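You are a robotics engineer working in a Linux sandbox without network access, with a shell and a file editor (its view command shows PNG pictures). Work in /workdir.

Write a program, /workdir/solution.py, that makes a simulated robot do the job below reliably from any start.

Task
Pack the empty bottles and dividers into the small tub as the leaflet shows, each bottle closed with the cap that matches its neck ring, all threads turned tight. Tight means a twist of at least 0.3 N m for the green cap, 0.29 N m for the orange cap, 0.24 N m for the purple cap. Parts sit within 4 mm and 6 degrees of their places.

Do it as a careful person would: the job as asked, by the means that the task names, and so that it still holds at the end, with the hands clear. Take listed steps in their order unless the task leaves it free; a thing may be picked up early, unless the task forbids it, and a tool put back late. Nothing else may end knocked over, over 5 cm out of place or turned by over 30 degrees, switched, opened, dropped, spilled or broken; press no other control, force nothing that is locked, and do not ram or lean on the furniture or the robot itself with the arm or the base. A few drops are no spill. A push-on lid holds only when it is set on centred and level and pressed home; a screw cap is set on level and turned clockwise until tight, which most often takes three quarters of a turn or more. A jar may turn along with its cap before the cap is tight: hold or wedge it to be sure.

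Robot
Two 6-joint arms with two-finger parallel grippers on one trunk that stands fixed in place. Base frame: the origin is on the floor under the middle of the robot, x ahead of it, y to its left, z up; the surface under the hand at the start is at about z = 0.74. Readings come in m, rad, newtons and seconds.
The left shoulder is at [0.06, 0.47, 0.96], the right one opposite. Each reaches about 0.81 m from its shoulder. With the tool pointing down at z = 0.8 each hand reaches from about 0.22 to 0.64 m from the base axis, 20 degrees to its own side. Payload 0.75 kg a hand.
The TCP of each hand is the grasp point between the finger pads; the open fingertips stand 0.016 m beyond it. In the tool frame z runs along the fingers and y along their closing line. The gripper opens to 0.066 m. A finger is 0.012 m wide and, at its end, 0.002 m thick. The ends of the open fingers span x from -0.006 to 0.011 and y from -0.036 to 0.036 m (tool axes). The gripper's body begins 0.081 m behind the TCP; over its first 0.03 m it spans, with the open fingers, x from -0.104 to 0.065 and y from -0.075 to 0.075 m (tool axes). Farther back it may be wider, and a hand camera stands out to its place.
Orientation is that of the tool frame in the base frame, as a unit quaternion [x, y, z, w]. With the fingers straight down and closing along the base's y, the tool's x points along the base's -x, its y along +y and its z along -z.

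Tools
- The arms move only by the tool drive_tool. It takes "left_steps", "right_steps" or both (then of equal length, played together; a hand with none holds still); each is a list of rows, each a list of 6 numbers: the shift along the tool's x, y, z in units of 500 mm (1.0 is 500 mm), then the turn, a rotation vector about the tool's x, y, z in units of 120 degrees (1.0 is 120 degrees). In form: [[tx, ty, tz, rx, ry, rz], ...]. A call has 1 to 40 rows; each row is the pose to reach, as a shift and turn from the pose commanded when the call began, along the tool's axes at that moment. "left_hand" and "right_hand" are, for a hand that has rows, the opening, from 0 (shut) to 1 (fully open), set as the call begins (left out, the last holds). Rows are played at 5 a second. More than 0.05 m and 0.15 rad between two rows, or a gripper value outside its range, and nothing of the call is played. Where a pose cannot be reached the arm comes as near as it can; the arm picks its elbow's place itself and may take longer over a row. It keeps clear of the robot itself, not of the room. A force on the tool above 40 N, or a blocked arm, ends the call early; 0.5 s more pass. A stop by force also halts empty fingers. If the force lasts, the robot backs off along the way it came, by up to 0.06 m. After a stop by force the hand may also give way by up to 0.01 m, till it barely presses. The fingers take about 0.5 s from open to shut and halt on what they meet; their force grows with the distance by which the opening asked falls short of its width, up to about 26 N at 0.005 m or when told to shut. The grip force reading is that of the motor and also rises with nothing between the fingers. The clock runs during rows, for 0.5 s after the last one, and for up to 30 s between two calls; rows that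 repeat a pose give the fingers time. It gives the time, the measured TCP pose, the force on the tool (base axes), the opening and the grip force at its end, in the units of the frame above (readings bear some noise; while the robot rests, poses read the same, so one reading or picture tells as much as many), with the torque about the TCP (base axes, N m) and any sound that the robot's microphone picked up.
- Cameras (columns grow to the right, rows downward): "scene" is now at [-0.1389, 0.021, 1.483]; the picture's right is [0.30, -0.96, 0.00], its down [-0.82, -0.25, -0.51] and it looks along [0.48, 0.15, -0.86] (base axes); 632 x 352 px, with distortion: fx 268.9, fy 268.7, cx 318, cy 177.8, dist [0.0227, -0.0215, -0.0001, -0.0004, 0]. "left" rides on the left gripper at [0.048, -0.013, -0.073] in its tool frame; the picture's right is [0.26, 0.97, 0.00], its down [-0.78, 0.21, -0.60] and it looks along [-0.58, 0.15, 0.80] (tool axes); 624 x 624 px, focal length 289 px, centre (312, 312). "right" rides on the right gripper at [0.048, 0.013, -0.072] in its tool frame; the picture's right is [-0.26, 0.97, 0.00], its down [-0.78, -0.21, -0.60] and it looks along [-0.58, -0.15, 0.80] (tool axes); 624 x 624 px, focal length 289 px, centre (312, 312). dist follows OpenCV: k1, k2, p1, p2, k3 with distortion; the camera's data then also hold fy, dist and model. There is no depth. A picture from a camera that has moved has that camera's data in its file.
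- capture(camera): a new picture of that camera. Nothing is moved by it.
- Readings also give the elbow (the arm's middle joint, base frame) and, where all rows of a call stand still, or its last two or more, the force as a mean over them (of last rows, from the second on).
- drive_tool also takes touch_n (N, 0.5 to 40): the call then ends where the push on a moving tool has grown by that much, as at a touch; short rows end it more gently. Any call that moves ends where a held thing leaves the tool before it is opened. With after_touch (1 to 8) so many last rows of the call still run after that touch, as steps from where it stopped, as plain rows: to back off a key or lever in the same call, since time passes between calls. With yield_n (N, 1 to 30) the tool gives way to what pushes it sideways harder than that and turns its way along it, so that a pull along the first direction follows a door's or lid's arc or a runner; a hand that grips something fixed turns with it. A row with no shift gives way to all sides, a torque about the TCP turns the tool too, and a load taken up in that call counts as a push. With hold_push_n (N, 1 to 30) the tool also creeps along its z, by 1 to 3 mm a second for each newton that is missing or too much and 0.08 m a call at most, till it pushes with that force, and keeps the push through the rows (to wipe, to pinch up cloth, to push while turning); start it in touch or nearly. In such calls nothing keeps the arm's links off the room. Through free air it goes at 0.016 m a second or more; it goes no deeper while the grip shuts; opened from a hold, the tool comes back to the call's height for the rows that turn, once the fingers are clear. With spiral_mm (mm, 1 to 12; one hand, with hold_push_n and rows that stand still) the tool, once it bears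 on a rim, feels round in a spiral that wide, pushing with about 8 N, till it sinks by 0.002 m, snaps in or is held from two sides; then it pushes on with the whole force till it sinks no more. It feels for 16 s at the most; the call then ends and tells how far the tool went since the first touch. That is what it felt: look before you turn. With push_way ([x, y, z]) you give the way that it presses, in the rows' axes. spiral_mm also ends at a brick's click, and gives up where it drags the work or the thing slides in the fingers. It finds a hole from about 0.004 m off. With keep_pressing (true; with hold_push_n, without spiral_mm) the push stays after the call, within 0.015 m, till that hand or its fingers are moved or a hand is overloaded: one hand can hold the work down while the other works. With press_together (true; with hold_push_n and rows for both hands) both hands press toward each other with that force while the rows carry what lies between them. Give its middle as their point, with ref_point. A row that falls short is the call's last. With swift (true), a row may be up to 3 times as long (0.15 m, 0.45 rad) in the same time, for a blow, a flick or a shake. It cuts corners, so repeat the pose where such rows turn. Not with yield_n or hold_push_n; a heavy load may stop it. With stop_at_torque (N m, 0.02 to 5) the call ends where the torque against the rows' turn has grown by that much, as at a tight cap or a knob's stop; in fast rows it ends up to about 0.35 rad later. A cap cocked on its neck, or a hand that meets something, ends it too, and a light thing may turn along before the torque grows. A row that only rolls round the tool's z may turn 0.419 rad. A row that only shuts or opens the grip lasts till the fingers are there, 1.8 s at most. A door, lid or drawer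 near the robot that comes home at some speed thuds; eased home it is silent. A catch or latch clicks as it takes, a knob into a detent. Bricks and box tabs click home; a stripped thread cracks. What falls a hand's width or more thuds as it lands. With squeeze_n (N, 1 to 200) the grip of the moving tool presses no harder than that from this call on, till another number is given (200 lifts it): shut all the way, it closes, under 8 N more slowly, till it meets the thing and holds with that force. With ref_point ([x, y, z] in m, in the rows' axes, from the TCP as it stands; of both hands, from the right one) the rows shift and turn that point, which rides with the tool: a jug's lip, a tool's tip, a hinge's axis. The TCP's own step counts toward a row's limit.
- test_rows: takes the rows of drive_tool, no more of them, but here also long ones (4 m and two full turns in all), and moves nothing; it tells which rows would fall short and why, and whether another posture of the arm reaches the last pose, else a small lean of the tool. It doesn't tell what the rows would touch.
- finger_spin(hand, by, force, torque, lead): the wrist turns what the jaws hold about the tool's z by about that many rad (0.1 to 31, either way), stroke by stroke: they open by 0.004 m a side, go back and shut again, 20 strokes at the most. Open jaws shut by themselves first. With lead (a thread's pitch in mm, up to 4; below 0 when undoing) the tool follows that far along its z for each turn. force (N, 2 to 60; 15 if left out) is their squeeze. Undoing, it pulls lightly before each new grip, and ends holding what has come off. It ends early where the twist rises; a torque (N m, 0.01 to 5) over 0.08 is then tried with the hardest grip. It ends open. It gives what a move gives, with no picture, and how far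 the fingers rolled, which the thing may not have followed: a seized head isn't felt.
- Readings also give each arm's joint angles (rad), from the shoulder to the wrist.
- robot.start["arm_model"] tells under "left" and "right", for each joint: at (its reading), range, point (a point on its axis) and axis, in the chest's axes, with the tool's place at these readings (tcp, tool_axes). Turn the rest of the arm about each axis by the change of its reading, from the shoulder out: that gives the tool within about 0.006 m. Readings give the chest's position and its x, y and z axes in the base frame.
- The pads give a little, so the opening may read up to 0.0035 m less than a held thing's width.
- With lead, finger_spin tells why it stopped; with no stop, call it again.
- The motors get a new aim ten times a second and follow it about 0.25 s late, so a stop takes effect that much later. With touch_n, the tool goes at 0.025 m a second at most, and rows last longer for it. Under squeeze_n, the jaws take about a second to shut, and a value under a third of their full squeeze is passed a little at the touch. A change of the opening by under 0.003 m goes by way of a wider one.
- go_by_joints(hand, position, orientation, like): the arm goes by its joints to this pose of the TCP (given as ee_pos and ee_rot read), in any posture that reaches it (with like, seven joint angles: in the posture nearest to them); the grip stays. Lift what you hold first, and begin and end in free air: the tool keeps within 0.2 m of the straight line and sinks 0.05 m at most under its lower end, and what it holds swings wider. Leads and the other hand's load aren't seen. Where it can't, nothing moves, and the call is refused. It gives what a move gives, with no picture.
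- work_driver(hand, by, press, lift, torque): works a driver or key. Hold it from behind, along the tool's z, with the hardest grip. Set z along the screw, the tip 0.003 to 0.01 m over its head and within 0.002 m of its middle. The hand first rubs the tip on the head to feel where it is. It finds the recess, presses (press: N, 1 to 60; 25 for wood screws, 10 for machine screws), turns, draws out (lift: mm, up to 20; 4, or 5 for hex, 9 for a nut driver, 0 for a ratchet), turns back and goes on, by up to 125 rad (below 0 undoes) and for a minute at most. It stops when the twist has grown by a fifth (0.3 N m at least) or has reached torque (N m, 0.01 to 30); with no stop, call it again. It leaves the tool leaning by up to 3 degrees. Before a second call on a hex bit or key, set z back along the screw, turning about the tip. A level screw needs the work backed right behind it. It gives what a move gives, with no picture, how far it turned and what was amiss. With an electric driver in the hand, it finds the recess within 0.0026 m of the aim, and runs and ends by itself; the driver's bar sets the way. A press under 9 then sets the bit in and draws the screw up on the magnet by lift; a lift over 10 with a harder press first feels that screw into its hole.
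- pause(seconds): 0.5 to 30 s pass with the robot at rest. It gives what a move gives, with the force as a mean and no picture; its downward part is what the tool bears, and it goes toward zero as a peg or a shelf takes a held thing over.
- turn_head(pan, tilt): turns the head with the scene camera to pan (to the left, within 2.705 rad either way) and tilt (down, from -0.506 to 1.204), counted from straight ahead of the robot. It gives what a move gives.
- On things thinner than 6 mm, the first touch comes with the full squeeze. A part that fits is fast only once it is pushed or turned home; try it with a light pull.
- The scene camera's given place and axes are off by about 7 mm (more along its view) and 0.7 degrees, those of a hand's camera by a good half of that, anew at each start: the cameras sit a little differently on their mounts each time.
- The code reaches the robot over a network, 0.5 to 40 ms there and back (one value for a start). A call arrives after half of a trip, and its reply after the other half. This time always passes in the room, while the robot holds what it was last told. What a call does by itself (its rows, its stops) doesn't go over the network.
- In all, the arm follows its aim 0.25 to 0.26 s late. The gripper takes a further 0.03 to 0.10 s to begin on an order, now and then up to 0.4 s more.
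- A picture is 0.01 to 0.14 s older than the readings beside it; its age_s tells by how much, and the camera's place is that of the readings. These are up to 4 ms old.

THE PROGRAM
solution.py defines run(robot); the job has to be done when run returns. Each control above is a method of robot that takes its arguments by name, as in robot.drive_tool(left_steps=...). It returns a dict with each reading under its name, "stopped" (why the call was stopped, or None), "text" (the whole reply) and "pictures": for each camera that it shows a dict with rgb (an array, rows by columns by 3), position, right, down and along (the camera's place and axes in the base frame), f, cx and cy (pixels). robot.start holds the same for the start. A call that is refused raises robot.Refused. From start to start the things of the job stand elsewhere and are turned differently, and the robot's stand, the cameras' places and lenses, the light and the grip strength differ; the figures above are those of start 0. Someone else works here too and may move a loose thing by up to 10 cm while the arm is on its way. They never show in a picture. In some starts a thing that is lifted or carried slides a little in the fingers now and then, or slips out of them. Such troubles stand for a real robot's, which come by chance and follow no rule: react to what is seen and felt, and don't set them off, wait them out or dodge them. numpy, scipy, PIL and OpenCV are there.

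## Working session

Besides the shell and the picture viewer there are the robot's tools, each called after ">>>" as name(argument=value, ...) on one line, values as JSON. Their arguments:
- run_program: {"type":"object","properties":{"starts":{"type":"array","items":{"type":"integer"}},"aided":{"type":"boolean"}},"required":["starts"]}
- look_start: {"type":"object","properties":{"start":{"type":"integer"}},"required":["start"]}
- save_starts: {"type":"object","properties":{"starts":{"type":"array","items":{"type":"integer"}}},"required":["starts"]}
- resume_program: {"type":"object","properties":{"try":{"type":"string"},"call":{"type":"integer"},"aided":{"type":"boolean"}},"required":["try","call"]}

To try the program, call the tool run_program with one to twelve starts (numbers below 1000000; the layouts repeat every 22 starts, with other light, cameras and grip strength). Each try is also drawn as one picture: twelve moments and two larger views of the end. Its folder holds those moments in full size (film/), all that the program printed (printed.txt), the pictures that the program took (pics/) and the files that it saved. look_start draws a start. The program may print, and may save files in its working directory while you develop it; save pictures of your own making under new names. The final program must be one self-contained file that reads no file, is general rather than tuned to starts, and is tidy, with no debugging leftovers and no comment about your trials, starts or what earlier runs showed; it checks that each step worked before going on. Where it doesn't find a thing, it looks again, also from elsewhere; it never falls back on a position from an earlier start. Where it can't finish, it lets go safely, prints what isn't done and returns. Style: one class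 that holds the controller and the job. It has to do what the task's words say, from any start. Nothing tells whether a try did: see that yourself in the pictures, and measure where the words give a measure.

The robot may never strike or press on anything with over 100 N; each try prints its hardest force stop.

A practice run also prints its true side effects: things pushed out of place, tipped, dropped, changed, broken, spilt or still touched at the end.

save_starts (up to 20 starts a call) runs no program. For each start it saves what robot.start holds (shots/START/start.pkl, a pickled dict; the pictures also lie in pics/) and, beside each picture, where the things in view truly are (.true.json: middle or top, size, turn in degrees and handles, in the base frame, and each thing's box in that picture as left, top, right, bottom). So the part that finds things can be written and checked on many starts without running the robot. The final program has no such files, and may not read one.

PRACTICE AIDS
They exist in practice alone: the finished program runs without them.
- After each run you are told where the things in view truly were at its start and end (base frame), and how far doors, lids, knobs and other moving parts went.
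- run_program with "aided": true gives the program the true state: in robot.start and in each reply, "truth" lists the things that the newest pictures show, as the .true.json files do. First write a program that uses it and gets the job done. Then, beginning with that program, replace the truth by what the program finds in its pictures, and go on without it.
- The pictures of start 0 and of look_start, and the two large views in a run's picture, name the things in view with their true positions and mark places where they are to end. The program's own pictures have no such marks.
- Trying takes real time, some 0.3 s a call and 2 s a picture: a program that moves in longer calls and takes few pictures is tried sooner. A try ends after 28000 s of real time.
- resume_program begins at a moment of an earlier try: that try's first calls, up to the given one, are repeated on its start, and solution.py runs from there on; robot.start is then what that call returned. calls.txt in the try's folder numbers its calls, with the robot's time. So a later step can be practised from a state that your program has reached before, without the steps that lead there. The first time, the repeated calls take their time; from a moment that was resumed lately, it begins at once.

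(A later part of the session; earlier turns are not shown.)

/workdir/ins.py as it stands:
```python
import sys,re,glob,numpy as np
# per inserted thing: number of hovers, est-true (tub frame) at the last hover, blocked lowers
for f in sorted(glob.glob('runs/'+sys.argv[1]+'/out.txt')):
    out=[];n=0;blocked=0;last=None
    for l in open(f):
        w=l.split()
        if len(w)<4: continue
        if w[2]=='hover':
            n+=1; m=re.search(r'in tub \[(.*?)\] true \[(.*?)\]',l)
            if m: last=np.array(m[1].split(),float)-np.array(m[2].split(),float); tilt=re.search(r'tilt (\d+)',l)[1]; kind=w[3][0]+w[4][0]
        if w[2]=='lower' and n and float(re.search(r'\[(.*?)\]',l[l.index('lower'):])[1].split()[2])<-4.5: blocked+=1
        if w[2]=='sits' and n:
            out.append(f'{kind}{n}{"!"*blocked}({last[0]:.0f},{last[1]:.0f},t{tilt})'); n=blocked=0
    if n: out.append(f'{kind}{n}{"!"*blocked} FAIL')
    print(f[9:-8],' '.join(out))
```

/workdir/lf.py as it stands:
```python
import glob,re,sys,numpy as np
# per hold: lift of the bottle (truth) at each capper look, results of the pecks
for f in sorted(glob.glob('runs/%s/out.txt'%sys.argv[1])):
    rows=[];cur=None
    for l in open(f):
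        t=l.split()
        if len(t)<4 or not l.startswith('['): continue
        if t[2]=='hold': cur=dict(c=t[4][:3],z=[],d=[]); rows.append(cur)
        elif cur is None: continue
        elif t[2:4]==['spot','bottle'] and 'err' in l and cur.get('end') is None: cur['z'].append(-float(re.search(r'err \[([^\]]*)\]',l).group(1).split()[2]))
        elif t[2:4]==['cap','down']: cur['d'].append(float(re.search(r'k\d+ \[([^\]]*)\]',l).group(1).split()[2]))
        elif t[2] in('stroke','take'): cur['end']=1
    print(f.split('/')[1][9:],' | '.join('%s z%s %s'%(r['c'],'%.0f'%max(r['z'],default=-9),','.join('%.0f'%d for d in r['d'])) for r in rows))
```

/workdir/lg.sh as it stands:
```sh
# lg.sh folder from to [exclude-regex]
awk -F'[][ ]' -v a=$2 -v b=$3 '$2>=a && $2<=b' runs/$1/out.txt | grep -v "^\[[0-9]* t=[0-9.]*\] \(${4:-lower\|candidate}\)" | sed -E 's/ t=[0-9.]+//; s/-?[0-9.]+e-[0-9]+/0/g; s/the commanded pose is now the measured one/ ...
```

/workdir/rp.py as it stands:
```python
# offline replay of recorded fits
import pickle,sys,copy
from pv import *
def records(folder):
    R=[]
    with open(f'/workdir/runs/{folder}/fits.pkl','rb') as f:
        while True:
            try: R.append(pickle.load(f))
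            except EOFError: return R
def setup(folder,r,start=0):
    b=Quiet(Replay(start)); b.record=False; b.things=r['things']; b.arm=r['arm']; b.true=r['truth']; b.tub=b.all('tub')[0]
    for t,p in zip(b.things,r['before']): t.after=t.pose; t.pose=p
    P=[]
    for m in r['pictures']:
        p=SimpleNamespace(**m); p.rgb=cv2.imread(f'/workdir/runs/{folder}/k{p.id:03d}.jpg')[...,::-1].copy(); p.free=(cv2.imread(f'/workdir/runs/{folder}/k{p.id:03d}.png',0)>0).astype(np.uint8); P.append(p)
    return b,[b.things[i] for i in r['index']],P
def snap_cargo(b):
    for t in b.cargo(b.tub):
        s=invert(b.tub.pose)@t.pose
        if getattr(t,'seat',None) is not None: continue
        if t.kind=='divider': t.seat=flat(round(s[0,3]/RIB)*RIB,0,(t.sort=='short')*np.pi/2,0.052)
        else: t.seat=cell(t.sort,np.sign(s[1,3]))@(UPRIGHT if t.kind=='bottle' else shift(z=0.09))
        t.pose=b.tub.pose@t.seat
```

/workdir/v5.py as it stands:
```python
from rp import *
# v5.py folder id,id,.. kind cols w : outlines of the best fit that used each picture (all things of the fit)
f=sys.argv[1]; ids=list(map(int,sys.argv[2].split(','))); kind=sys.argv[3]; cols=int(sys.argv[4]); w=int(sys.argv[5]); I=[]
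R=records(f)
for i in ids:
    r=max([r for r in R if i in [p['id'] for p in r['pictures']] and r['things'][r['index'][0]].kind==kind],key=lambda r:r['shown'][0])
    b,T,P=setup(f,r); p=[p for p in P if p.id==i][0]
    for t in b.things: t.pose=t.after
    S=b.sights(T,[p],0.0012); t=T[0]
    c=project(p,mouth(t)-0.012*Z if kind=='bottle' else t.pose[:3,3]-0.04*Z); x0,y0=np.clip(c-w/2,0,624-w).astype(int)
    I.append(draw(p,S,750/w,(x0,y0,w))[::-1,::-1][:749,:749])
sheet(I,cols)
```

```bash
cd /workdir && cat src/b_things.py && cat src/n_seeing.py
```

```text
# ---- The things ----
TABLE = 0.74
RIM, FLOOR = 0.09, 0.004  # heights on the tub
TUB_HALF = np.array([0.103, 0.0705])
WALL = np.array([0.0975, 0.065])  # middle of the tub's walls
CELL = np.array([0.0652, 0.0326])
RIB = 0.0326
DIVIDER_LENGTH, DIVIDER_HEIGHT = {'long': 0.189, 'short': 0.124}, 0.096
RACK_PITCH, RACK_FLOOR = 0.0355, 0.008
BOTTLE_HALF, BOTTLE_RADIUS = 0.094, 0.027  # a bottle's x runs from its middle to its neck
CAP_RADIUS, CAP_HEIGHT = 0.0155, 0.015
LEAFLET_HALF = 0.21
COLUMNS = ('green', 'orange', 'purple')  # the leaflet's order, from one end of the tub to the other
TIGHT = {'green': 0.30, 'orange': 0.29, 'purple': 0.24}
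HELD = {  # how far a thing may be off in the fingers, along and about its own axes
    'divider': np.array([0.003, 0.001, 0.003, 0.004, 0.035, 0.004]), 'bottle': np.array([0.003, 0.0015, 0.005, 0, 0.05, 0.015]),
    'cap': np.array([0.003, 0.001, 0.0012, 0, 0, 0])}
SLIPS = [(0, 0), (0, 0.006), (0.1, 0), (-0.1, 0), (0.22, 0), (-0.22, 0)]  # how it may have pivoted and slid there
SETTLED = np.array([0.003, 0.003, 0, 0, 0, 0.02])  # and the tub, since it was last seen
PLAY = {'divider': 0.0005, 'bottle': 0.0035, 'cap': 0.0035}  # of what sits in the tub
PADDLE_HEIGHT, PADDLE_WIDTH, PADDLE_PLAY = 0.155, 0.034, 0.92  # of the fingers among the necks
FEEL = 0.001 * np.array([  # where, round the place that is seen, a part feels for its way in
    [0, 0], [0.9, 0], [-0.5, 0.8], [-0.5, -0.8], [0.9, 1.4], [0.9, -1.4], [-1.6, 0], [2, 0]])
WAIST = 0.117  # the height at which a bottle in the tub can be gripped from the side
UPRIGHT = turn(1, -np.pi / 2)


def make(kind, sort, place, pose=None):
    """A thing; place is a word for where it is, seat the pose in the tub's frame where it belongs."""
    return SimpleNamespace(kind=kind, sort=sort, place=place, pose=pose, seat=None, twist=0.0)


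def resting(kind, place):
    """The pose of a thing that lies at this place (x, y, yaw) on the table."""
    return flat(*place, TABLE + {'bottle': BOTTLE_RADIUS, 'cap': CAP_HEIGHT / 2}.get(kind, 0))


def cell(colour, row):
    """Where the middle of a bottle belongs, in the tub's frame."""
    return shift((COLUMNS.index(colour) - 1) * CELL[0], row * CELL[1], FLOOR + BOTTLE_HALF)


def mouth(bottle):
    return (bottle.pose @ [BOTTLE_HALF, 0, 0, 1])[:3]


def freedom(thing, slide, spin):
    """How far, along and about its own axes, a thing that rests on something may be off."""
    if thing.kind == 'bottle' and thing.pose[2, 0] > 0.7:
        return np.array([0, slide, slide, 0, 0, 0])
    return np.array([slide, slide, 0, 0, 0, spin * (thing.kind != 'cap')])


def solids_of(thing):
    pose = thing.pose
    if thing.kind == 'leaflet':
        return [block(pose @ turn(1, 0.2) @ shift(0.1, 0, 0.18), [0.1, LEAFLET_HALF, 0.2])]
    if thing.kind == 'tub':
        return [block(pose @ shift(*(side * (WALL + 0.002) * axis), RIM / 2), [*np.where(axis, 0.004, TUB_HALF), RIM / 2])
                for side in (1, -1) for axis in np.eye(2)]
    if thing.kind == 'divider':
        return [block(pose, [DIVIDER_LENGTH[thing.sort] / 2, 0.003, DIVIDER_HEIGHT / 2])]
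    if thing.kind == 'rack':
        return [block(pose @ shift(z=0.012), [0.036, 0.052, 0.012])]
    if thing.kind == 'cap':
        return [block(pose, [0, 0, CAP_HEIGHT / 2], CAP_RADIUS)]
    return [rod(*carry(pose, np.outer(ends, X)), radius)
            for ends, radius in (((-0.094, 0.045), 0.028), ((0.045, 0.06), 0.023), ((0.06, 0.094), 0.015))]


def balls_of(thing):
    """Balls (x, y, z, radius, in its own frame) that outline a thing."""
    if thing.kind == 'divider':
        half = DIVIDER_LENGTH[thing.sort] / 2
        return np.array([[x, 0, z, 0.003] for x in np.linspace(-half, half, 11) for z in (-0.045, 0, 0.045)])
    if thing.kind == 'rack':
        return np.array([[x, y, 0.012, 0.012] for x in np.linspace(-0.026, 0.026, 4) for y in np.linspace(-0.042, 0.042, 5)])
    if thing.kind == 'cap':
        return np.array([[0.009 * np.cos(a), 0.009 * np.sin(a), 0, 0.007] for a in np.arange(6) * np.pi / 3])
    return np.array([[x, 0, 0, 0.028] for x in np.linspace(-0.068, 0.035, 6)] + [[0.06, 0, 0, 0.018], [0.08, 0, 0, 0.015]])


def placed_balls(thing, pose):
    balls = balls_of(thing)
    return np.c_[carry(pose, balls[:, :3]), balls[:, 3]]


def tub_room(places, balls):
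    """For places of the tub (x, y, yaw), the room to the nearest of the balls, seen from above."""
    room, cos, sin = np.full(places.shape[:-1], 1.0), np.cos(places[..., 2]), np.sin(places[..., 2])
    for x, y, _, radius in balls:
        dx, dy = x - places[..., 0], y - places[..., 1]
        a, b = abs(cos * dx + sin * dy) - TUB_HALF[0] - 0.004, abs(cos * dy - sin * dx) - TUB_HALF[1]
        room = np.minimum(room, np.hypot(np.maximum(a, 0), np.maximum(b, 0)) + np.minimum(np.maximum(a, b), 0) - radius)
    return room


def place_of(pose):
    """x, y and yaw of a level pose."""
    return np.array([pose[0, 3], pose[1, 3], heading(pose[:3, 0])])


def above(poses, *heights):
    """Paths (n x steps) that pass each of the poses at these heights over it."""
    return shift(z=np.array(heights)) @ poses[:, None]


def distance(pose, other):
    """How far two poses are apart; a turn counts by what it does at 0.1 m."""
    return norm(untwist(invert(pose) @ other) * [1, 1, 1, 0.1, 0.1, 0.1])


# ---- Grasps ----
def squared(hold, grasp):
    """The pose in the tool's frame that the pads leave to a thing: it can only slide and pivot between them."""
    return twist(untwist(hold @ grasp) * [1, 0, 1, 0, 1, 0]) @ invert(grasp)


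def grasps_of(poses, cost, opening, width, rise):
    """Tool poses in a thing's frame (sorts x variants; the variants of a sort hold it alike) and their cost;
    the opening to come with, the least and most width when it is held, and how far it is lifted."""
    return SimpleNamespace(poses=poses, cost=cost, opening=opening, width=width, rise=rise)


def body_grasps():
    along, pitch, roll = grid([-0.04, -0.005], rad([-45, -30, -15, 0, 15, 30, 45]), [0, np.pi])
    poses, lean = shift(along) @ tool(0, pitch, roll) @ shift(z=-0.003), rad([0, -10, 10, -20, 20])
    cost = ((pitch / 0.5) ** 2 + 15 * abs(along) + 2 * (roll > 0))[:, None] + (lean / 0.2) ** 2
    return grasps_of(turn(0, lean) @ poses[:, None], cost, FULL_OPENING, (0.045, 0.06), 0.09)


def neck_grasps():
    pitch, lean = rad([[30], [20], [40]]), rad([0, -15, 15, -30, 30])
    cost = 20 * (pitch - rad(30)) ** 2 + (lean / 0.3) ** 2
    return grasps_of(turn(0, lean) @ shift(0.086) @ tool(np.pi, pitch), cost, 0.046, (0.017, 0.027), 0.13)


def cap_grasps(pitches):
    pitch, yaw = np.meshgrid(rad(pitches), rad(np.arange(0, 360, 15)), indexing='ij')
    poses = shift(z=0.004) @ tool(yaw, pitch) @ shift(-0.002 * np.sin(pitch), 0, -0.008)
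    return grasps_of(poses, (rad(pitches) / 0.6) ** 2, 0.046, (0.026, 0.034), 0.09)


def divider_grasps(places, rise):
    """Pinches of the top edge at these places along it."""
    along, pitch, roll = grid(places, rad(np.arange(-50, 51, 10)), [0, np.pi])
    poses = shift(along, 0, DIVIDER_HEIGHT / 2 - 0.016) @ tool(0, pitch, roll) @ shift(z=-0.012)
    return grasps_of(poses[:, None], (pitch / 0.6) ** 2, 0.02, (0.001, 0.006), rise)


def wall_grasps():
    """Pinches of the tub's wall at its rim."""
    poses, cost = [], []
    for quarter in range(4):
        depth = WALL[1 - quarter % 2]
        along, pitch, roll = grid([-0.04, 0.04] if quarter % 2 else [-0.066, 0, 0.066],
                                  rad([-50, -35, -20, 0, 20, 35, 50]), [0, np.pi])
        poses.append(turn(2, quarter * np.pi / 2) @ shift(along, depth, RIM - 0.009) @ tool(0, pitch, roll) @ shift(z=-0.007))
        cost.append((pitch / 0.5) ** 2 + 400 * (along ** 2 + depth ** 2))
    return grasps_of(np.vstack(poses), np.concatenate(cost), 0.024, (0.001, 0.012), 0)
    # ---- Looking ----

    def snap(self, hand):
        """A picture from the hand's camera, with what stands in its way."""
        shot, arm = self.robot.capture(camera=hand)['pictures'][hand], self.arm[hand]
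        for side in SIDE:
            self.holds(side)
        picture = SimpleNamespace(
            hand=hand, rgb=shot['rgb'], focal=shot['f'], centre=np.array([shot['cx'], shot['cy']]) - 0.5, gain=arm.gain,
            given=camera_pose(shot), joints=self.read_joints(hand), other_arm=self.arm_solids(OTHER[hand]))
        picture.pose = self.camera(picture)
        picture.free = free_of_fingers(picture, arm.lens @ arm.seat, self.width(hand))
        self.keep(picture)  #dev
        return picture

    def camera(self, picture):
        arm = self.arm[picture.hand]
        return self.correction(picture.hand, picture.joints) @ picture.given @ arm.seat @ arm.mount

    def adjust(self, sights, spreads, calibrate=False, rounds=(3, 2, 1, 1)):
        """Moves things and cameras till the sights fit; spreads lists how far each thing (and in which way) may be off.

        A sight tells, for points of a thing, the planes through the camera in which they were seen.
        """
        things, pictures = ([*{id(item): item for item in (getattr(sight, key) for sight in sights)}.values()]
                            for key in ('thing', 'picture'))
        row = {id(item): 6 * k for k, item in enumerate(things + pictures)}
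        arms = {hand: 6 * len(row) + 12 * k for k, hand in enumerate(SIDE)}
        scale = np.concatenate([spreads(thing) for thing in things] + [CAMERA_SPREAD] * len(pictures)
                               + [ARM_SPREAD * calibrate] * 2)
        values, starts = np.zeros(len(scale)), [thing.pose for thing in things]
        for hand, k in arms.items():
            values[k:k + 12] = np.r_[self.arm[hand].offset, untwist(self.arm[hand].mount)]
        for picture in pictures:
            picture.pose = self.camera(picture)
        for slack in rounds:
            matrix, pull = np.zeros((len(scale),) * 2), np.zeros(len(scale))
            effects = {id(picture): calibrate and self.arm_effect(picture) for picture in pictures}
            for sight in sights:
                to_camera = invert(sight.picture.pose) @ sight.thing.pose
                points, normals = carry(to_camera, sight.points), sight.planes @ to_camera[:3, :3]
                error = (points * sight.planes).sum(1)
                camera = -np.c_[sight.planes, np.cross(points, sight.planes)]
                slopes = np.c_[normals, np.cross(sight.points, normals), camera,
                               camera @ effects[id(sight.picture)] if calibrate else np.zeros((len(error), 12))]
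                blur = 0.0004 + 0.002 * norm(points, axis=1)
                weights = sight.weights / (blur ** 2 + (error / slack) ** 2)
                index = np.r_[row[id(sight.thing)] + np.arange(6), row[id(sight.picture)] + np.arange(6),
                              arms[sight.picture.hand] + np.arange(12)]
                matrix[np.ix_(index, index)] += slopes.T @ (weights[:, None] * slopes)
                pull[index] -= slopes.T @ (weights * error)
            values += scale * np.linalg.solve(scale[:, None] * matrix * scale + np.eye(len(scale)),
                                              scale * pull - values / np.where(scale > 0, scale, 1))
            for hand, k in arms.items():
                self.arm[hand].offset, self.arm[hand].mount = values[k:k + 6].copy(), twist(values[k + 6:k + 12])
            for thing, start in sorted(zip(things, starts), key=lambda pair: pair[0] is not self.tub):
                self.move(thing, start @ twist(values[row[id(thing)]:][:6]))
            for picture in pictures:
                picture.pose = self.camera(picture) @ twist(values[row[id(picture)]:][:6])

    def arm_effect(self, picture):
        """How the camera moves, in its own frame, with the arm's joint offsets and with its mount."""
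        joints = picture.joints + self.arm[picture.hand].offset
        moves = forward(picture.hand, joints + 1e-5 * np.eye(6)) @ invert(forward(picture.hand, joints))
        return np.c_[untwist(invert(picture.pose) @ moves @ picture.pose).T / 1e-5, np.eye(6)]

    def seat_camera(self, hand, pictures):
        """Finds how the camera sits on the hand from the open fingers, the one thing that all its pictures share."""
        arm, pictures = self.arm[hand], [picture for picture in pictures if picture.hand == hand]
        blend = SimpleNamespace(**vars(pictures[0]))
        blend.rgb = np.median([picture.rgb for picture in pictures], 0).astype(np.uint8)
        blend.free, blend.other_arm = np.ones_like(blend.free), []
        fingers = make('fingers', hand, 'hand', blend.pose @ invert(arm.lens))
        self.fit([fingers], [blend], lambda _: np.repeat([0.004, 0], 3))
        arm.seat = invert(fingers.pose @ arm.lens) @ blend.pose
        for picture in pictures:
            picture.pose = self.camera(picture)
            picture.free = free_of_fingers(picture, arm.lens @ arm.seat, FULL_OPENING)

    def calibrate(self, pictures):
        """Finds the joints' offsets and the cameras' mounts from the caps, which most pictures show."""
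        found = [(picture, *blob) for picture in pictures for blob in cap_blobs(picture)]
        for radius in (0.07, 0.025):
            blobs, sights = [(picture, colour, ray, cap_place(picture, ray)) for picture, colour, ray in found], []
            for colour in COLUMNS * 2:
                places = np.array([blob[3] for blob in blobs if blob[1] == colour]).reshape(-1, 3)
                if len(places) < 3:
                    continue
                near = places[(norm(places[:, None] - places, axis=-1) < radius).sum(1).argmax()]
                cap = make('cap', colour, 'table', shift(*near))
                seen = [blob[1] == colour and norm(blob[3] - near) < radius for blob in blobs]
                sights += [SimpleNamespace(picture=picture, thing=cap, points=np.zeros((2, 3)), weights=np.ones(2),
                                           planes=unit(np.cross(ray, [X, Y])))
                           for picture, _, ray, _ in itertools.compress(blobs, seen)]
                blobs = [blob for blob, used in zip(blobs, seen) if not used]
            self.adjust(sights, lambda cap: [0.05, 0.05, 0, 0, 0, 0], True, (30, 20, 10, 5, 3, 3))
            for picture in pictures:
                picture.pose = self.camera(picture)

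    def balance(self, pictures):
        """Sets each camera's colour gains so that the table is grey."""
        points = np.stack(np.meshgrid(np.arange(0.32, 0.66, 0.01), np.arange(-0.5, 0.5, 0.01), TABLE), -1)[:, :, 0]
        for hand in SIDE:
            colours = np.vstack([colours_at(picture, points)[sample(picture.free, project(picture, points)) > 0]
                                 for picture in pictures if picture.hand == hand]) + 1
            self.arm[hand].gain /= np.median(colours / colours.mean(1, keepdims=True), 0)

    def blockers(self, thing):
        """What hides the thing; of a bottle, only its body does."""
        others = [other for other in self.things if other is not thing and other.place != 'lost']
        return [solid for other in others for solid in solids_of(other)[:1 if other.kind == 'bottle' else None]]

    def sights(self, things, pictures, reach):
        """What the pictures show of the things; what sits in one of them counts as a part of it."""
        traces = []
        for thing in things:
            for part in [thing] + [part for part in self.cargo(thing) if id(part) not in map(id, things)]:
                solids = self.blockers(part)
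                traces += [trace_edges(part, thing, picture, solids) for picture in pictures
                           if norm(part.pose[:3, 3] - picture.pose[:3, 3]) < 0.55]
        return [sight_of(trace, reach) for trace in traces if trace]

    def fit(self, things, pictures, spreads):
        """Lays the things' outlines on the pictures; returns for each how well they show it, from 0 to 1."""
        for picture in pictures:
            picture.pose = self.camera(picture)
        for thing in things:
            traces = self.sights([thing], pictures, 0.002)
            if traces:
                self.move(thing, thing.pose @ best_shift(traces, spreads(thing), self.random))
        for reach in (0.002, 0.0012):
            sights = self.sights(things, pictures, reach)
            self.adjust(sights, spreads)
        self.last_sights = sights  #dev
        return [quality([sight for sight in sights if sight.thing is thing]) for thing in things]

    def locate(self, thing, view, pictures):
        """Finds a thing that lies somewhere in the view from above; tells whether it did."""
        yaws = {'cap': [0], 'tub': np.arange(0, 180, 3), 'bottle': np.arange(0, 360, 6)}[thing.kind]
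        free = gap(view.points * [1, 1, 0] + (TABLE + 0.008) * Z, self.solids(thing, *self.cargo(thing))[2:]) > 0.006
        before, best, starts = thing.pose, (0.8 * SURE[thing.kind], thing.pose), []
        for place, _ in search(thing.kind, thing.sort, view, rad(yaws), free):
            pose = resting(thing.kind, place)
            if thing.kind == 'bottle':
                starts += [pose, pose @ flat(sum(LABELS[thing.sort][1:]), 0, np.pi)]
            else:
                starts.append(pose @ turn(2, np.pi * (before is not None and pose[:3, 0] @ before[:3, 0] < 0)))
        for pose in starts:
            self.move(thing, pose)
            near = sorted(pictures, key=lambda picture: norm(picture.pose[:2, 3] - pose[:2, 3]))[:8]
            shown, = self.fit([thing], near, lambda thing: freedom(thing, 0.007, 0.06))
            self.note('candidate', thing.kind, thing.sort, place_of(pose), 0.0, shown)  #dev
            if shown > best[0]:
                best = shown, thing.pose
            if shown > SURE[thing.kind]:
                break
        self.move(thing, best[1])
        return thing.pose is not before

    def spot(self, thing, pictures):
        """Finds a thing about where it was; tells whether it did."""
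        before = thing.pose
        for angle in (0, 0.2, -0.2, 0.4, -0.4) if self.cargo(thing) else (0,):
            self.move(thing, before @ turn(2, angle))
            shown, = self.fit([thing], pictures, lambda thing: freedom(thing, 0.004, 0.04))
            self.tell(thing, 'spot', shown, untwist(invert(before) @ thing.pose) * 1000)  #dev
            if shown > SURE[thing.kind]:
                return True
        self.move(thing, before)
        return False

    def look_around(self, point):
        """Pictures of a point from several sides, by the nearer free hand."""
        hand, pictures = min(self.free_hands(), key=lambda hand: norm(point - SHOULDER[hand])), []
        self.park(OTHER[hand])
        for toward in heading(point - SHOULDER[hand]) + np.array([-1.2, 0, 1.2]):
            view = self.choose_view(hand, point, 0.3, rad(30), toward)
            if view is not None:
                self.travel(hand, view, FULL_OPENING)
                pictures.append(self.snap(hand))
        return pictures

    def find_again(self, thing):
        """Looks for a thing from other places: round where it last was, then over the whole table."""
        self.note('find again', thing.kind, thing.sort, thing.place)  #dev
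        loose, pictures = self.tub if thing.place == 'tub' else thing, []
        if thing.pose is not None:
            if thing.place == 'lost':
                thing.pose = resting(thing.kind, place_of(thing.pose))
            pictures = self.look_around(thing.pose[:3, 3])
        found = bool(pictures) and self.spot(loose, pictures)
        if not found and loose.kind != 'divider':
            height = TABLE + VIEW_HEIGHT[loose.kind]
            found = bool(pictures) and self.locate(loose, top_view(pictures, height, loose.pose[:2, 3], (0.24, 0.24)), pictures)
            if not found:
                pictures = self.survey_pictures()
                found = self.locate(loose, top_view(pictures, height), pictures)
        if not found or loose is not thing and not self.spot(thing, pictures):
            raise RuntimeError('the %s %s is nowhere to be seen' % (thing.sort, thing.kind))
        if thing.place == 'lost':
            thing.place = 'table'

    def look_at(self, thing, hand):
        """Checks where a thing is, which someone may have moved; tells whether it is still about where it was."""
        before, joints, opening = thing.pose, self.arm[hand].aim, self.width(hand)
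        seen = self.spot(thing, [self.snap(hand)]) or thing.place == 'hand'
        if not seen:
            self.find_again(thing)
        stayed = distance(before, thing.pose) < 0.015
        if stayed and not seen:
            self.park(OTHER[hand])
            self.travel(hand, joints, opening)
        return stayed

    def check_hold(self, hand, pictures, *bases, doubt=1.0):
        """Measures how the thing sits in the fingers, and where the base is that it goes on; False if it is gone."""
        arm = self.arm[hand]
        if not self.holds(hand):
            return False
        thing = arm.held
        best = 0.8 * SURE[thing.kind], thing.pose
        hold = squared(arm.hold, arm.grasp) if thing.kind == 'divider' else arm.hold
        for pivot, slide in SLIPS[:1 if thing.kind == 'cap' else None]:
            thing.pose = self.pose(hand) @ shift(z=slide) @ turn(1, pivot) @ hold
            shown = self.fit([thing, *bases], pictures,
                             lambda other: doubt * HELD[thing.kind] if other is thing else freedom(other, 0.002, 0.01))
            self.tell(thing, 'held', pivot, slide, shown, untwist(invert(self.pose(hand)) @ thing.pose @ invert(arm.hold)) * 1000)  #dev
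            if shown[0] > best[0]:
                best = shown[0], thing.pose
            if shown[0] > SURE[thing.kind] + 0.1:
                break
        self.set_held(hand, thing, invert(self.pose(hand)) @ best[1])
        return self.holds(hand)

    def survey_pictures(self):
        pictures = []
        for hand in sorted(SIDE, key=lambda hand: -abs(self.pose(hand)[1, 3])):
            self.park(hand)
        for hand in self.free_hands():
            for view in SURVEY * [1, SIDE[hand], 1, SIDE[hand], 1, SIDE[hand]]:
                self.travel(hand, inverse(hand, shift(*view[:3]) @ tool(*rad(view[3:])))[0][0], FULL_OPENING)
                pictures.append(self.snap(hand))
            self.park(hand)
        return pictures

    def find_rack(self, pictures):
        """Finds the rack by the dividers that stand in it; returns their middle."""
        view, dividers = top_view(pictures, TABLE + VIEW_HEIGHT['tub'], (0.42, 0), (0.26, 0.4)), self.all('divider')
        places = search('rack', '', view, rad(np.arange(0, 360, 4)), True)
        if not places:
            raise RuntimeError('the rack is not to be seen')
        self.rack.place, self.rack.pose = 'table', resting('rack', places[0][0])
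        for divider, slot in zip(dividers, (1, 0, -1)):
            divider.place, divider.pose = 'rack', self.rack.pose @ shift(0, slot * RACK_PITCH, RACK_FLOOR + DIVIDER_HEIGHT / 2)
        shown = self.fit(dividers, pictures, lambda divider: np.array([0.006, 0.004, 0, 0, 0, 0.03]))
        self.note('rack', places[0][0], shown)  #dev
        return np.mean([divider.pose[:3, 3] for divider in dividers], 0)

    def join_arms(self, pictures):
        """Turns the arms about their waists until both see the rack in one place; they may have no cap in common."""
        places = [self.find_rack([picture for picture in pictures if picture.hand == hand]) for hand in SIDE]
        levers = np.array([np.cross(Z, place - SHOULDER[hand]) for hand, place in zip(SIDE, places)])
        self.note('join', (places[0] - places[1]) * 1000)  #dev
        for hand, angle in zip(SIDE, np.linalg.solve(levers.T[:2], (places[0] - places[1])[:2])):
            self.arm[hand].offset[0] += angle
        for picture in pictures:
            picture.pose = self.camera(picture)

    def survey(self, pictures):
        """Finds everything on the table, and calibrates the arms on it."""
        self.leaflet, self.rack, self.tub = make('leaflet', '', 'lost'), make('rack', '', 'lost'), make('tub', 'small', 'lost')
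        self.things = [self.leaflet, self.rack, self.tub] + [make('divider', sort, 'lost') for sort in ('long', 'short', 'short')]
        self.things += [make(kind, colour, 'lost') for kind in ('bottle', 'cap') for colour in COLUMNS * 2]
        for hand in SIDE:
            self.seat_camera(hand, pictures)
        self.balance(pictures)
        self.calibrate(pictures)
        self.join_arms(pictures)
        self.find_rack(pictures)
        low, middle, high = (top_view(pictures, TABLE + height) for height in VIEW_HEIGHT.values())
        x, y = low.points[..., 0], low.points[..., 1]
        steps = np.median(abs(np.diff(low.light, axis=0))[:, abs(y[0]) < 0.4], 1)
        self.edge = x[np.argmax(steps * (abs(x[1:, 0] - 0.27) < 0.075)), 0]
        foot = search('leaflet', '', low, rad(np.arange(-20, 21, 2)), (abs(x - self.edge - 0.48) < 0.1) & (abs(y) < 0.25))
        if not foot:
            raise RuntimeError('the leaflet is not to be seen')
        self.leaflet.place, self.leaflet.pose, self.back = 'table', resting('leaflet', foot[0][0]), foot[0][0][0]
        for thing in self.things:
            if thing.place == 'lost' and self.locate(thing, {'cap': low, 'bottle': middle, 'tub': high}[thing.kind], pictures):
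                thing.place = 'table'
        found = [thing for thing in self.things[2:] if thing.place != 'lost']
        for reach in (0.004, 0.002, 0.0012):
            sights = self.sights(found, pictures, reach)
            self.adjust(sights, lambda thing: freedom(thing, 0.01, 0.05), calibrate=True)
        poses = np.array([divider.pose for divider in self.all('divider')])
        self.rack.pose = flat(*poses[:, :2, 3].mean(0), heading(poses[0, :3, 0]), TABLE)
        self.last_sights = sights  #dev

    def choose_view(self, hand, point, distance, slant, toward=None, others=None):
        """Joint angles from which the hand's camera sees the point, or None.

        It should look down at this slant from the vertical and, if given, toward this heading.
        """
        lens = self.arm[hand].lens
        yaw, pitch, roll, far = grid(rad(np.arange(0, 360, 15)), rad(np.arange(0, 101, 10)), [0, np.pi], [1, 1.2, 1.45])
        poses = tool(yaw, pitch, roll)
        ray = poses[:, :3, :3] @ lens[:3, :3] @ [0, -0.25, 0.968]
        poses[:, :3, 3] = point - distance * far[:, None] * ray - poses[:, :3, :3] @ lens[:3, 3]
        cost = ((np.arccos(-ray[:, 2]) - slant) / 0.2) ** 2 + 6 * (far - 1)
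        if toward is not None:
            cost += (np.sin(slant) * wrap(heading(ray) - toward) / 0.25) ** 2
        others = self.arm_solids(OTHER[hand]) if others is None else others
        sight = point - distance * far[:, None, None] * np.linspace(0.15, 1, 12)[:, None] * ray[:, None]
        cost += (np.maximum(0.04 - gap(sight, others).min(1), 0) / 0.015) ** 2
        view = self.choose(hand, poses[:, None], cost, FULL_OPENING, self.solids() + others, margin=0.025, comfort=0.05)
        return view and view.joints[0]
```

```bash
cd /workdir && grep -h '\] pinch' runs/03[0-3]_*/out.txt | sed -E 's/.*pinch //; s/[][]//g' | awk '{print $4}' | sort -n | head -12 | tr '\n' ' '; grep -h '\] pinch' runs/03[0-3]_*/out.txt | wc -l; awk '($1>=143 && $1<=160)' runs/033_start74/trace.txt | cut -c1-150; python3 v5.py 033_start74 41,44 tub 2 600
```

```text
-19.8 -16.3 -12.5 -12.0 -9.4 -5.5 -5.0 -4.7 -4.6 -4.4 -4.3 -4.1 49
144 284.7 l  [0.4796 0.2297 0.9134] [ 0.7 -0.2  2.5 -1.2 -3.9 -0.9] q [ 0.46  0.29  1.74  0.2   0.76 -1.1 ] F [-13.3, 7.1, -1.6] T [-0.08, -0.27, 0.08
145 287.4 l  [ 0.4481 -0.0488  0.88  ] [ 1.6 -1.  -4.2 -0.6 -3.1  2.1] q [ 0.84  0.8   1.05  0.4   0.79 -0.71] F [-2.2, 4.4, -1.5] T [0.1, 0.1, -0.09]
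147 292.7 l  [0.2699 0.4999 1.0391] [0.1 0.1 0.9 2.1 3.9 0.1] q [-0.12 -0.56  2.16 -0.02  1.44  0.23] F [1.2, 1.3, 0.3] T [-0.04, -0.16, -0.01] w 0.02
148 296.3 r  [ 0.4801 -0.2846  1.0084] [ -29.9  228.3  -90.2 -557.3   86.   931.8] q [ 0.65  0.33  1.4  -0.56  1.45 -0.77] F [-11.2, -8.1, -2.6] T [-0
149 298.8 r  [ 0.4489 -0.0573  0.9205] [ 1.3  1.  -2.3  1.2  5.7  1.5] q [ 1.09  0.83  0.99 -0.89  1.45 -1.36] F [0.6, 3.0, 0.1] T [-0.13, 0.12, -0.22
151 302.7 r  [ 0.4832 -0.1553  0.9294] [   2.3   -4.3    4.5   70.1   30.3 -120.2] q [ 0.65  0.53  1.25 -0.03  1.21 -0.25] F [14.2, 11.9, 0.5] T [-0.2
152 303.8 r  [ 0.4854 -0.1594  0.9334] [ 0.1 -0.2  0.5  0.1 -0.1  0.5] q [ 0.62  0.51  1.27  0.03  1.19 -0.17] F [-0.9, 0.5, -3.5] T [0.12, -0.21, 0.0
154 307.5 r  [ 0.5485 -0.2022  0.9136] [  29.   -22.6    4.7  163.6  330.6 -413.8] q [0.27 0.67 1.21 0.73 1.22 1.05] F [-11.4, -3.6, 0.9] T [-0.07, -0
155 309.3 r  [ 0.577  -0.2245  0.9196] [ 0.4 -0.4 -1.4 -3.5 -2.2  0.8] q [0.18 0.72 1.19 0.93 1.23 1.42] F [2.1, -0.4, -1.9] T [0.01, 0.01, 0.09] w 0.
157 313.2 r  [ 0.2715 -0.4995  1.038 ] [-1.5 -0.5  2.   0.5 -0.5  5.1] q [-0.11 -0.55  2.15 -0.03  1.44  0.24] F [4.0, -1.1, -1.1] T [0.07, -0.29, -0.
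158 318.4 l  [ 0.45   -0.0483  0.8777] [-0.4 -1.5 -1.8 -0.8  2.3  0.7] q [ 0.84  0.81  1.05  0.4   0.78 -0.71] F [-2.7, 3.7, 0.0] T [0.1, 0.17, -0.11]
159 319.9 l  [ 0.4529 -0.0682  0.8514] [ 1.6 -0.5 -1.7  0.7  0.6  1. ] q [ 0.86  0.91  0.93  0.39  0.78 -0.69] F [-11.6, 12.5, -2.0] T [-0.11, -0.2, 0
160 321.3 l  [ 0.4549 -0.0678  0.8455] [-0.3 -0.8  4.2 -3.7 -1.6  0.1] q [ 0.86  0.93  0.92  0.39  0.78 -0.69] F [2.1, -1.6, -3.4] T [-0.07, 0.0, 0.0]
```

```bash
cd /workdir && grep '\] pinch' runs/03[0-3]_*/out.txt | sed -E 's/ t=[0-9.]+//' | awk '{s=$0; gsub(/[][]/,"",s); split(s,a," "); if (a[6]<-8) print}'; ls -la v/*.png | tail -3
```

```text
runs/030_start19/out.txt:[146] pinch 0.0026 [-1.8 2.3 -12.5 17.6 8.8 2.1]
runs/031_start54/out.txt:[143] pinch 0.0026 [-3.6 -2.5 -12.0 -20.3 10.4 12.3]
runs/031_start58/out.txt:[121] pinch 0.0027 [-1.2 1.9 -9.4 7.0 16.2 3.3]
runs/031_start60/out.txt:[252] pinch 0.0023 [-6.9 1.7 -19.8 29.6 19.8 -16.0]
runs/033_start74/out.txt:[165] pinch 0.0025 [-2.9 3.1 -16.3 22.2 15.4 -4.8]
-rw-r--r-- 1 agent agent   20052 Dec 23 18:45 v/r80.png
-rw-r--r-- 1 agent agent 3711605 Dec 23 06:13 v/scenes0.png
-rw-r--r-- 1 agent agent 3566882 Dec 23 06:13 v/scenes1.png
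```

View /workdir/v/a.png

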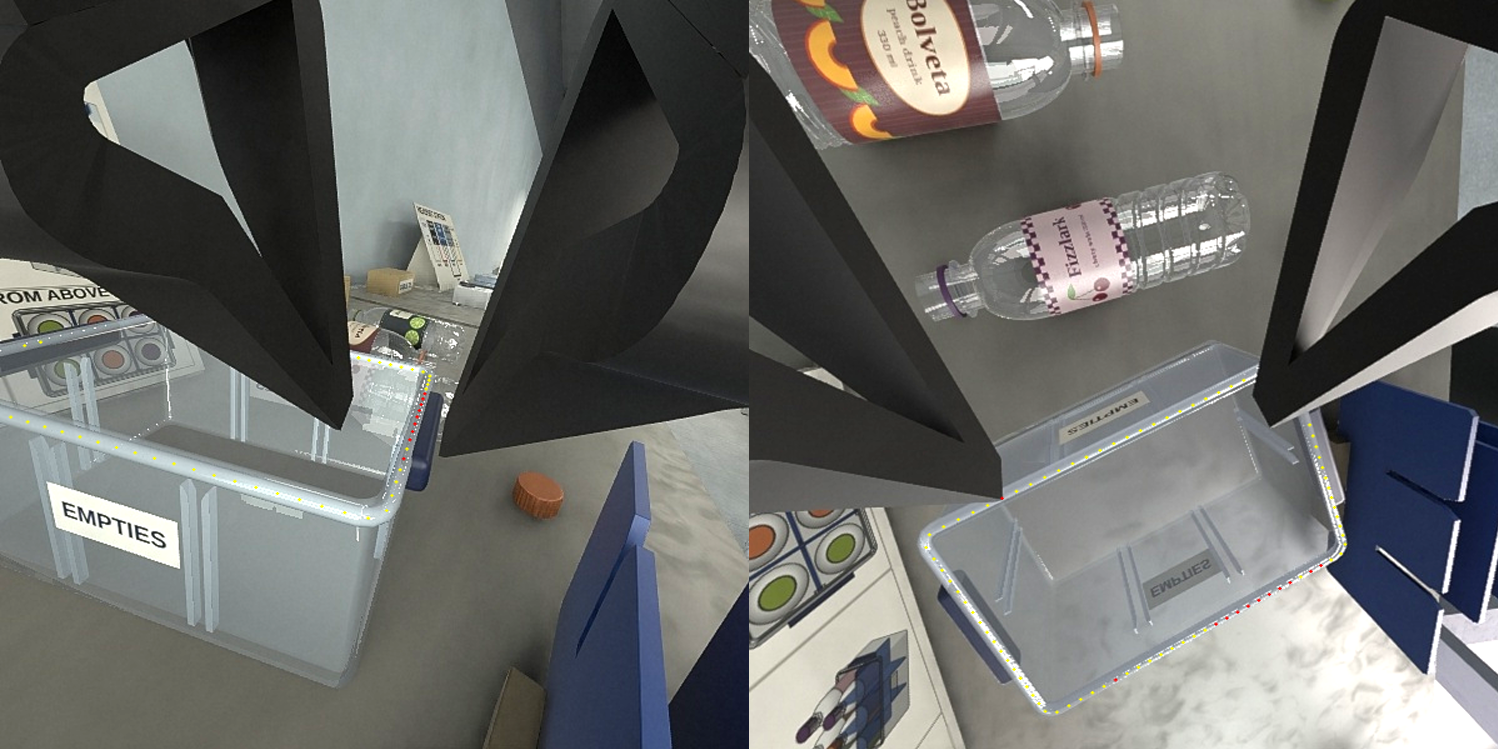

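```bash
cd /workdir && bash lg.sh 033_start72 715 1075 'lower\|candidate\|tighten\|spot\|held\|cap hover\|regrip' 190 | head -70
```

```text
[720] steered tub small k145 [0.002267 -0.006664 1.568] [0.1 1.0 -2.0 -0.7 2.7 16.2] | err [0.8 13.4 0.0] tilt 0 yaw -83.82
[723] station [0.3714 0.1688 -0.5611] [0.38 0.175 2.688] 9.628 0.1073
[728] steered tub small k147 [0.008576 0.006161 0.1073] [1.0 1.9 -1.0 -1.8 -0.1 18.8] | err [-6.8 -0.1 0.0] tilt 0 yaw -1.319
[731] station [0.3714 0.1695 -0.5433] [0.38 0.175 2.688] 7.657 0.08951
[736] steered tub small k149 [0.008648 0.005531 0.08951] [0.4 0.2 -0.8 -4.7 -0.5 0.9] | err [-6.2 0.6 0.0] tilt 0 yaw -0.2942
[739] station [0.3703 0.1679 -0.5591] [0.38 0.175 2.688] 10.36 0.1053
[744] steered tub small k151 [0.009729 0.007064 0.1053] [1.241 1.11 -1.275 -1.943 0.1818 2.566] | err [-6.1 -0.9 0.0] tilt 0 yaw -1.209
[747] station [0.3707 0.1698 -0.5489] [0.38 0.175 2.688] 8.796 0.09514
[752] steered tub small k153 [0.009295 0.005183 0.09514] [1.9 1.4 -1.5 -0.9 1.8 13.9] | err [-7.2 0.9 0.0] tilt 0 yaw -0.6468
[755] station [0.3697 0.1703 -0.5421] [0.38 0.175 2.688] 8.814 0.08836
[760] steered tub small k155 [0.01027 0.004694 0.08836] [-0.1595 0.2255 -0.08735 -0.8779 1.904 0.6688] | err [-7.1 0.5 0.0] tilt 0 yaw -0.3443
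[763] station [0.3705 0.166 -0.5749] [0.38 0.175 2.688] 12.21 0.1211
[768] steered tub small k157 [0.009533 0.009001 0.1211] [-0.8773 1.381 -1.357 1.535 2.715 0.7112] | err [-6.3 -3.7 0.0] tilt 0 yaw -2.124
[771] station [0.3707 0.1711 -0.5457] [0.38 0.175 2.688] 8.46 0.09187
[776] steered tub small k159 [0.009328 0.003883 0.09187] [-1.015 0.6843 0.1043 -2.526 3.031 3.196] | err [-5.8 1.1 0.0] tilt 0 yaw -0.5022
[779] station [0.3703 0.1668 -0.5805] [0.38 0.175 2.688] 13.13 0.1267
[784] steered tub small k161 [0.009692 0.008208 0.1267] [-0.0 0.4 -1.3 -1.7 4.4 3.3] | err [-6.5 -2.9 0.0] tilt 0 yaw -1.65
[787] station [0.3698 0.1715 -0.5627] [0.38 0.175 2.688] 11.32 0.1089
[792] steered tub small k163 [0.01025 0.003533 0.1089] [-0.1 -1.0 -0.8 -2.6 2.9 3.9] | err [-6.3 0.9 0.0] tilt 0 yaw -0.3341
[795] station [0.3685 0.1656 -0.6661] [0.38 0.175 2.688] 29.55 0.2123
[800] steered tub small k165 [0.01149 0.009375 0.2123] [-0.3 0.2 -1.2 -0.9 1.8 5.5] | err [-6.2 -5.8 0.0] tilt 0 yaw -2.177
[803] station [0.3687 0.1722 -0.6217] [0.38 0.175 2.688] 21.46 0.1679
[808] steered tub small k167 [0.0113 0.002818 0.1679] [0.3568 -0.3293 -0.2225 -2.995 -1.453 2.512] | err [-6.4 0.5 0.0] tilt 0 yaw 0.05856
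[811] find again tub small table
[828] station [0.3791 0.1705 -0.5261] [0.38 0.175 2.688] 1.912 0.07235
[828] aside cap green [0.3075 -0.3971 0] [0.283 0.02 -1.571] 5.941
[835] take right cap green width 0.0308 miss [0.1 -0.7 0.4 -1.9 -0.9 5.9]
[856] take left cap green width 0.0301 miss [-1.4 0.7 -0.1 6.7 1.9 -1.5]
[867] hold bottle green k176 0.0522 [0.8636 0.245 -0.581 1.094 2.326 1.606] 5.601 0.004889 0.86 | err [-10.4 -9.9 0.0] tilt 0 in tub [-75.2 -40.6 98.0] true [-66.5 -30.7 98.0]
[901] take left cap green width 0.0297 miss [0.5 -0.2 0.4 3.0 -4.3 4.1]
[912] hold bottle green k186 0.0522 [0.2668 0.6143 -0.5829 1.906 0.8632 0.718] 5.601 0.004889 0.86 | err [-10.7 -10.1 0.0] tilt 0 in tub [-73.7 -40.0 98.0] true [-65.0 -29.4 98.0]
[945] take left cap green width 0.0297 miss [-1.2 -0.3 -1.3 1.2 2.9 -5.9]
[956] hold bottle green k196 0.0522 [0.9 -0.4 -1.0 1.0 3.6 -1.7] 5.601 0.004889 0.8604 | err [-10.3 -11.3 0.0] tilt 0 in tub [-71.8 -40.3 98.0] true [-65.6 -28.7 98.0]
[986] station [0.3707 0.1641 -0.68] [0.38 0.175 2.688] 29.1 0.2262
[991] steered tub small k206 [0.009307 0.01092 0.2262] [0.3 1.9 -3.4 5.9 9.3 13.8] | err [-9.1 -12.0 0.0] tilt 0 yaw -7.014
[994] station [0.3726 0.1773 -0.5708] [0.38 0.175 2.688] 10.19 0.1171
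[999] steered tub small k208 [0.007412 -0.002327 0.1171] [0.7 -0.1 -1.2 -3.1 -0.9 10.8] | err [-10.8 8.2 0.0] tilt 0 yaw -2.903
[1002] station [0.3769 0.1689 -0.5231] [0.38 0.175 2.688] 2.605 0.06928
[1009] take left cap green width 0.0301 miss [-0.9 -0.5 -0.9 -0.7 3.8 4.3]
[1023] hold bottle green k211 0.0508 [0.2 0.1 -0.7 0.8 3.8 5.1] 6.391 0.003652 0.8601 | err [-11.0 -11.1 0.0] tilt 0 in tub [-62.4 -41.7 98.0] true [-65.0 -29.4 98.0]
[1029] cap down cap green k213 [0.7 0.1 -5.1 -11.9 -12.6 2.3] yaws -66.0 136.0 wrist -140 | err [-8.0 2.1 -3.4] tilt 1 in tub [-66.2 -31.0 197.1] true [-64.9 -31.7 200.5]
[1033] cap down cap green k214 [-1.3 -0.5 -4.4 7.2 10.7 1.2] yaws -65.0 136.0 wrist -140 | err [-7.9 1.9 -3.2] tilt 1 in tub [-64.3 -30.1 196.3] true [-63.1 -30.7 199.5]
[1039] cap down cap green k216 [-0.0 0.3 -4.6 8.6 9.8 -0.1] yaws -65.0 136.0 wrist -140 | err [-7.4 1.7 -2.9] tilt 0 in tub [-65.6 -31.1 196.6] true [-64.9 -31.7 199.5]
[1049] cap down cap green k219 [0.0 0.8 -4.2 13.0 14.0 -4.3] yaws -65.0 136.0 wrist -140 | err [-7.9 1.3 -3.3] tilt 0 in tub [-64.0 -30.6 196.2] true [-63.1 -30.7 199.5]
[1056] cap down cap green k221 [-0.5 -0.1 -4.3 11.3 12.7 -0.1] yaws -65.0 136.0 wrist -141 | err [-7.4 1.7 -3.2] tilt 0 in tub [-65.0 -31.9 196.3] true [-64.4 -32.5 199.5]
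[1066] cap down cap green k223 [0.2 -0.4 -4.2 14.1 12.4 1.3] yaws -65.0 136.0 wrist -140 | err [-7.5 2.1 -3.3] tilt 1 in tub [-63.6 -30.6 196.2] true [-62.6 -31.5 199.5]
[1075] cap down cap green k225 [-0.05979 0.06425 3.043 -2.198 0.5284 2.996] yaws -65.0 136.0 wrist -140 | err [-7.6 1.5 -3.5] tilt 1 in tub [-65.8 -29.1 189.0] true [-65.0 -29.4 192.5]
```

```bash
cd /workdir && python3 lf.py '033*' | tail -25 | cut -c1-200; python3 ins.py '033*' | tail -16 | cut -c1-200; grep -c 'find again' runs/033*/out.txt | tr '\n' ' '; grep -h '\] lost\|\] off\|\] not in place\|\] route\|refused' runs/033*/out.txt | cut -c1-150 | head -30
```

```text
66 gre z-0 -0 | ora z-0 0 | pur z-0 -1 | gre z-0 -8,-8,-8,-0 | ora z-0 0 | pur z-0 -0
69 gre z-0 0 | ora z0 -0 | pur z-0 -0 | gre z-0 -0 | ora z-0 0 | pur z-0 0
71 gre z-0 -0 | ora z-0 -1 | pur z1 -8,-1 | gre z-0 -6,-1 | ora z-0 -0 | pur z-0 -1
72 gre z-0 1 | ora z-0 1 | pur z-0 -6,-6,-6,1 | gre z-0  | gre z-0  | gre z1  | gre z-0 -5,-4,-5,-4,-4,-4,3 | ora z-0 1 | pur z-0 1
73 gre z-0 0 | ora z-0 -7,-8,-0 | pur z-0 -1 | gre z-0 -2 | ora z-0 -1
74 gre z1 0 | ora z-0 -0 | pur z-0 -8,-7,0 | gre z-0 -7,-7,0 | ora z-0 -0 | pur z-0 0
75 gre z-0 -1 | ora z-0 0 | pur z-0 -1 | gre z-0 -1 | ora z1 0 | pur z0 -1
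77 gre z-0 -2 | ora z-0 -0 | pur z-0 -9,-2 | gre z1 -1 | ora z-0 -0 | pur z-0 -2
78 gre z-0 -1 | ora z-0 0 | pur z-0 -0 | gre z-0 -0 | ora z-0 0 | pur z-0 -0
81 gre z-0 -5,-1 | ora z-0 -1 | pur z-0 1 | gre z-0 2 | ora z-0 -6,-8,-1 | pur z-0 -1
84 gre z-0 0 | ora z-0 0 | pur z-0 1 | gre z-0 0 | ora z-0 0 | pur z-0 -0
87 gre z-0 0 | ora z-0 -6,-6,1 | pur z1 1 | gre z-0 -5,-5,-5,1 | ora z-0 0 | pur z-0 0
start66 dl2(0,-1,t0) ds2(-0,0,t0) ds2(-2,-1,t1) bg2(-3,2,t0) bg2(-1,-2,t1) bo2(-1,1,t0) bo2(-2,-1,t0) bp2(-1,1,t0) bp2(-2,-1,t0)
start69 dl2(2,-0,t0) ds2(0,0,t0) ds2(0,-0,t1) bg2(-2,-1,t0) bg2(-2,0,t1) bo2(-1,-3,t0) bo2(-1,-0,t1) bp2(-2,-3,t1) bp2(1,1,t0)
start71 dl2(1,0,t1) ds2(-0,-1,t0) ds2(-0,-1,t1) bg2(-1,0,t1) bg8!!!(0,-2,t0) bo2(-1,1,t1) bo2(1,-1,t1) bp2(0,3,t1) bp2(0,-2,t1)
start72 dl2(-1,0,t0) ds2(-1,0,t1) ds2(-0,0,t1) bg2(-1,-0,t2) bg2(2,-1,t0) bo2(2,1,t1) bo2(1,-2,t0) bp2(2,1,t2) bp4!(2,2,t2)
start73 dl2(-0,-1,t1) ds2(-0,0,t0) ds2(0,-0,t1) bg2(-3,0,t2) bg2(-1,0,t1) bo2(0,-2,t0) bo2(-3,-1,t0) bp2(-2,-1,t1) bp2(-3,0,t1)
start74 dl2(1,-1,t0) ds2(0,-1,t0) ds8!!!(-1,-1,t1) bg2(-1,0,t1) bg2(-1,1,t1) bo2(-0,-0,t1) bo2(-1,1,t0) bp2(-2,-1,t0) bp2(-1,1,t0)
start75 dl2(1,-0,t0) ds2(-1,1,t0) ds2(-0,0,t0) bg2(-3,0,t1) bg2(1,-0,t1) bo2(-2,1,t1) bo2(-0,0,t1) bp2(-2,3,t0) bp2(-1,0,t0)
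start77 dl2(1,-2,t0) ds2(1,-1,t1) ds2(0,-0,t0) bg2(-1,1,t1) bg2(0,-3,t1) bo2(-1,0,t0) bo2(0,-0,t2) bp2(-2,1,t1) bp2(0,-4,t1)
start78 dl2(-0,-0,t0) ds2(-0,-1,t0) ds2(-0,0,t0) bg2(-3,-0,t1) bg2(-1,-0,t2) bo2(-2,1,t0) bo2(0,-1,t0) bp2(-1,1,t0) bp2(0,-1,t0)
start81 dl2(-1,1,t0) ds2(1,0,t1) ds2(0,0,t0) bg2(-3,-0,t3) bg2(2,0,t1) bo2(2,1,t1) bo2(2,2,t2) bp2(0,1,t1) bp4!(2,0,t0)
start84 dl2(-0,-1,t0) ds2(-0,-0,t0) ds2(-1,-1,t0) bg2(-1,2,t1) bg2(0,0,t1) bo2(0,2,t0) bo2(2,1,t1) bp2(-2,1,t1) bp2(0,-0,t1)
start87 dl2(-0,0,t0) ds2(-0,-0,t1) ds2(-0,-0,t0) bg2(2,-0,t2) bg2(2,-0,t1) bo2(-0,-1,t2) bo2(2,1,t1) bp2(-1,0,t2) bp2(2,0,t0)
runs/033_start66/out.txt:0 runs/033_start69/out.txt:0 runs/033_start71/out.txt:1 runs/033_start72/out.txt:1 runs/033_start73/out.txt:2 runs/033_start74/out.txt:3 runs/033_start75/out.txt:0 runs/033_start77/out.txt:2 runs/033_start78/out.txt:2 runs/033_start81/out.txt:1 runs/033_start84/out.txt:0 runs/033_start87/out.txt:0 [372 t=656.2] refused it found no way there; nothing moved
[457 t=795.4] refused it found no way there; nothing moved
[439 t=751.3] refused it found no way there; nothing moved
[390 t=683.1] route 5 -0.0036 [lay_back set_down bring_over]
[561 t=969.1] refused it found no way there; nothing moved
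[562 t=972.7] refused it found no way there; nothing moved
[597 t=1035.0] route 3 -0.0005 [close_bottles close_bottle hold_bottle]
[931 t=1564.1] refused it found no way there; nothing moved
[1020 t=1700.3] refused it found no way there; nothing moved
[434 t=741.7] refused it found no way there; nothing moved
[409 t=725.2] refused it found no way there; nothing moved
[483 t=852.7] route 5 -0.0038 [<lambda> pick_up_bottle take]
```

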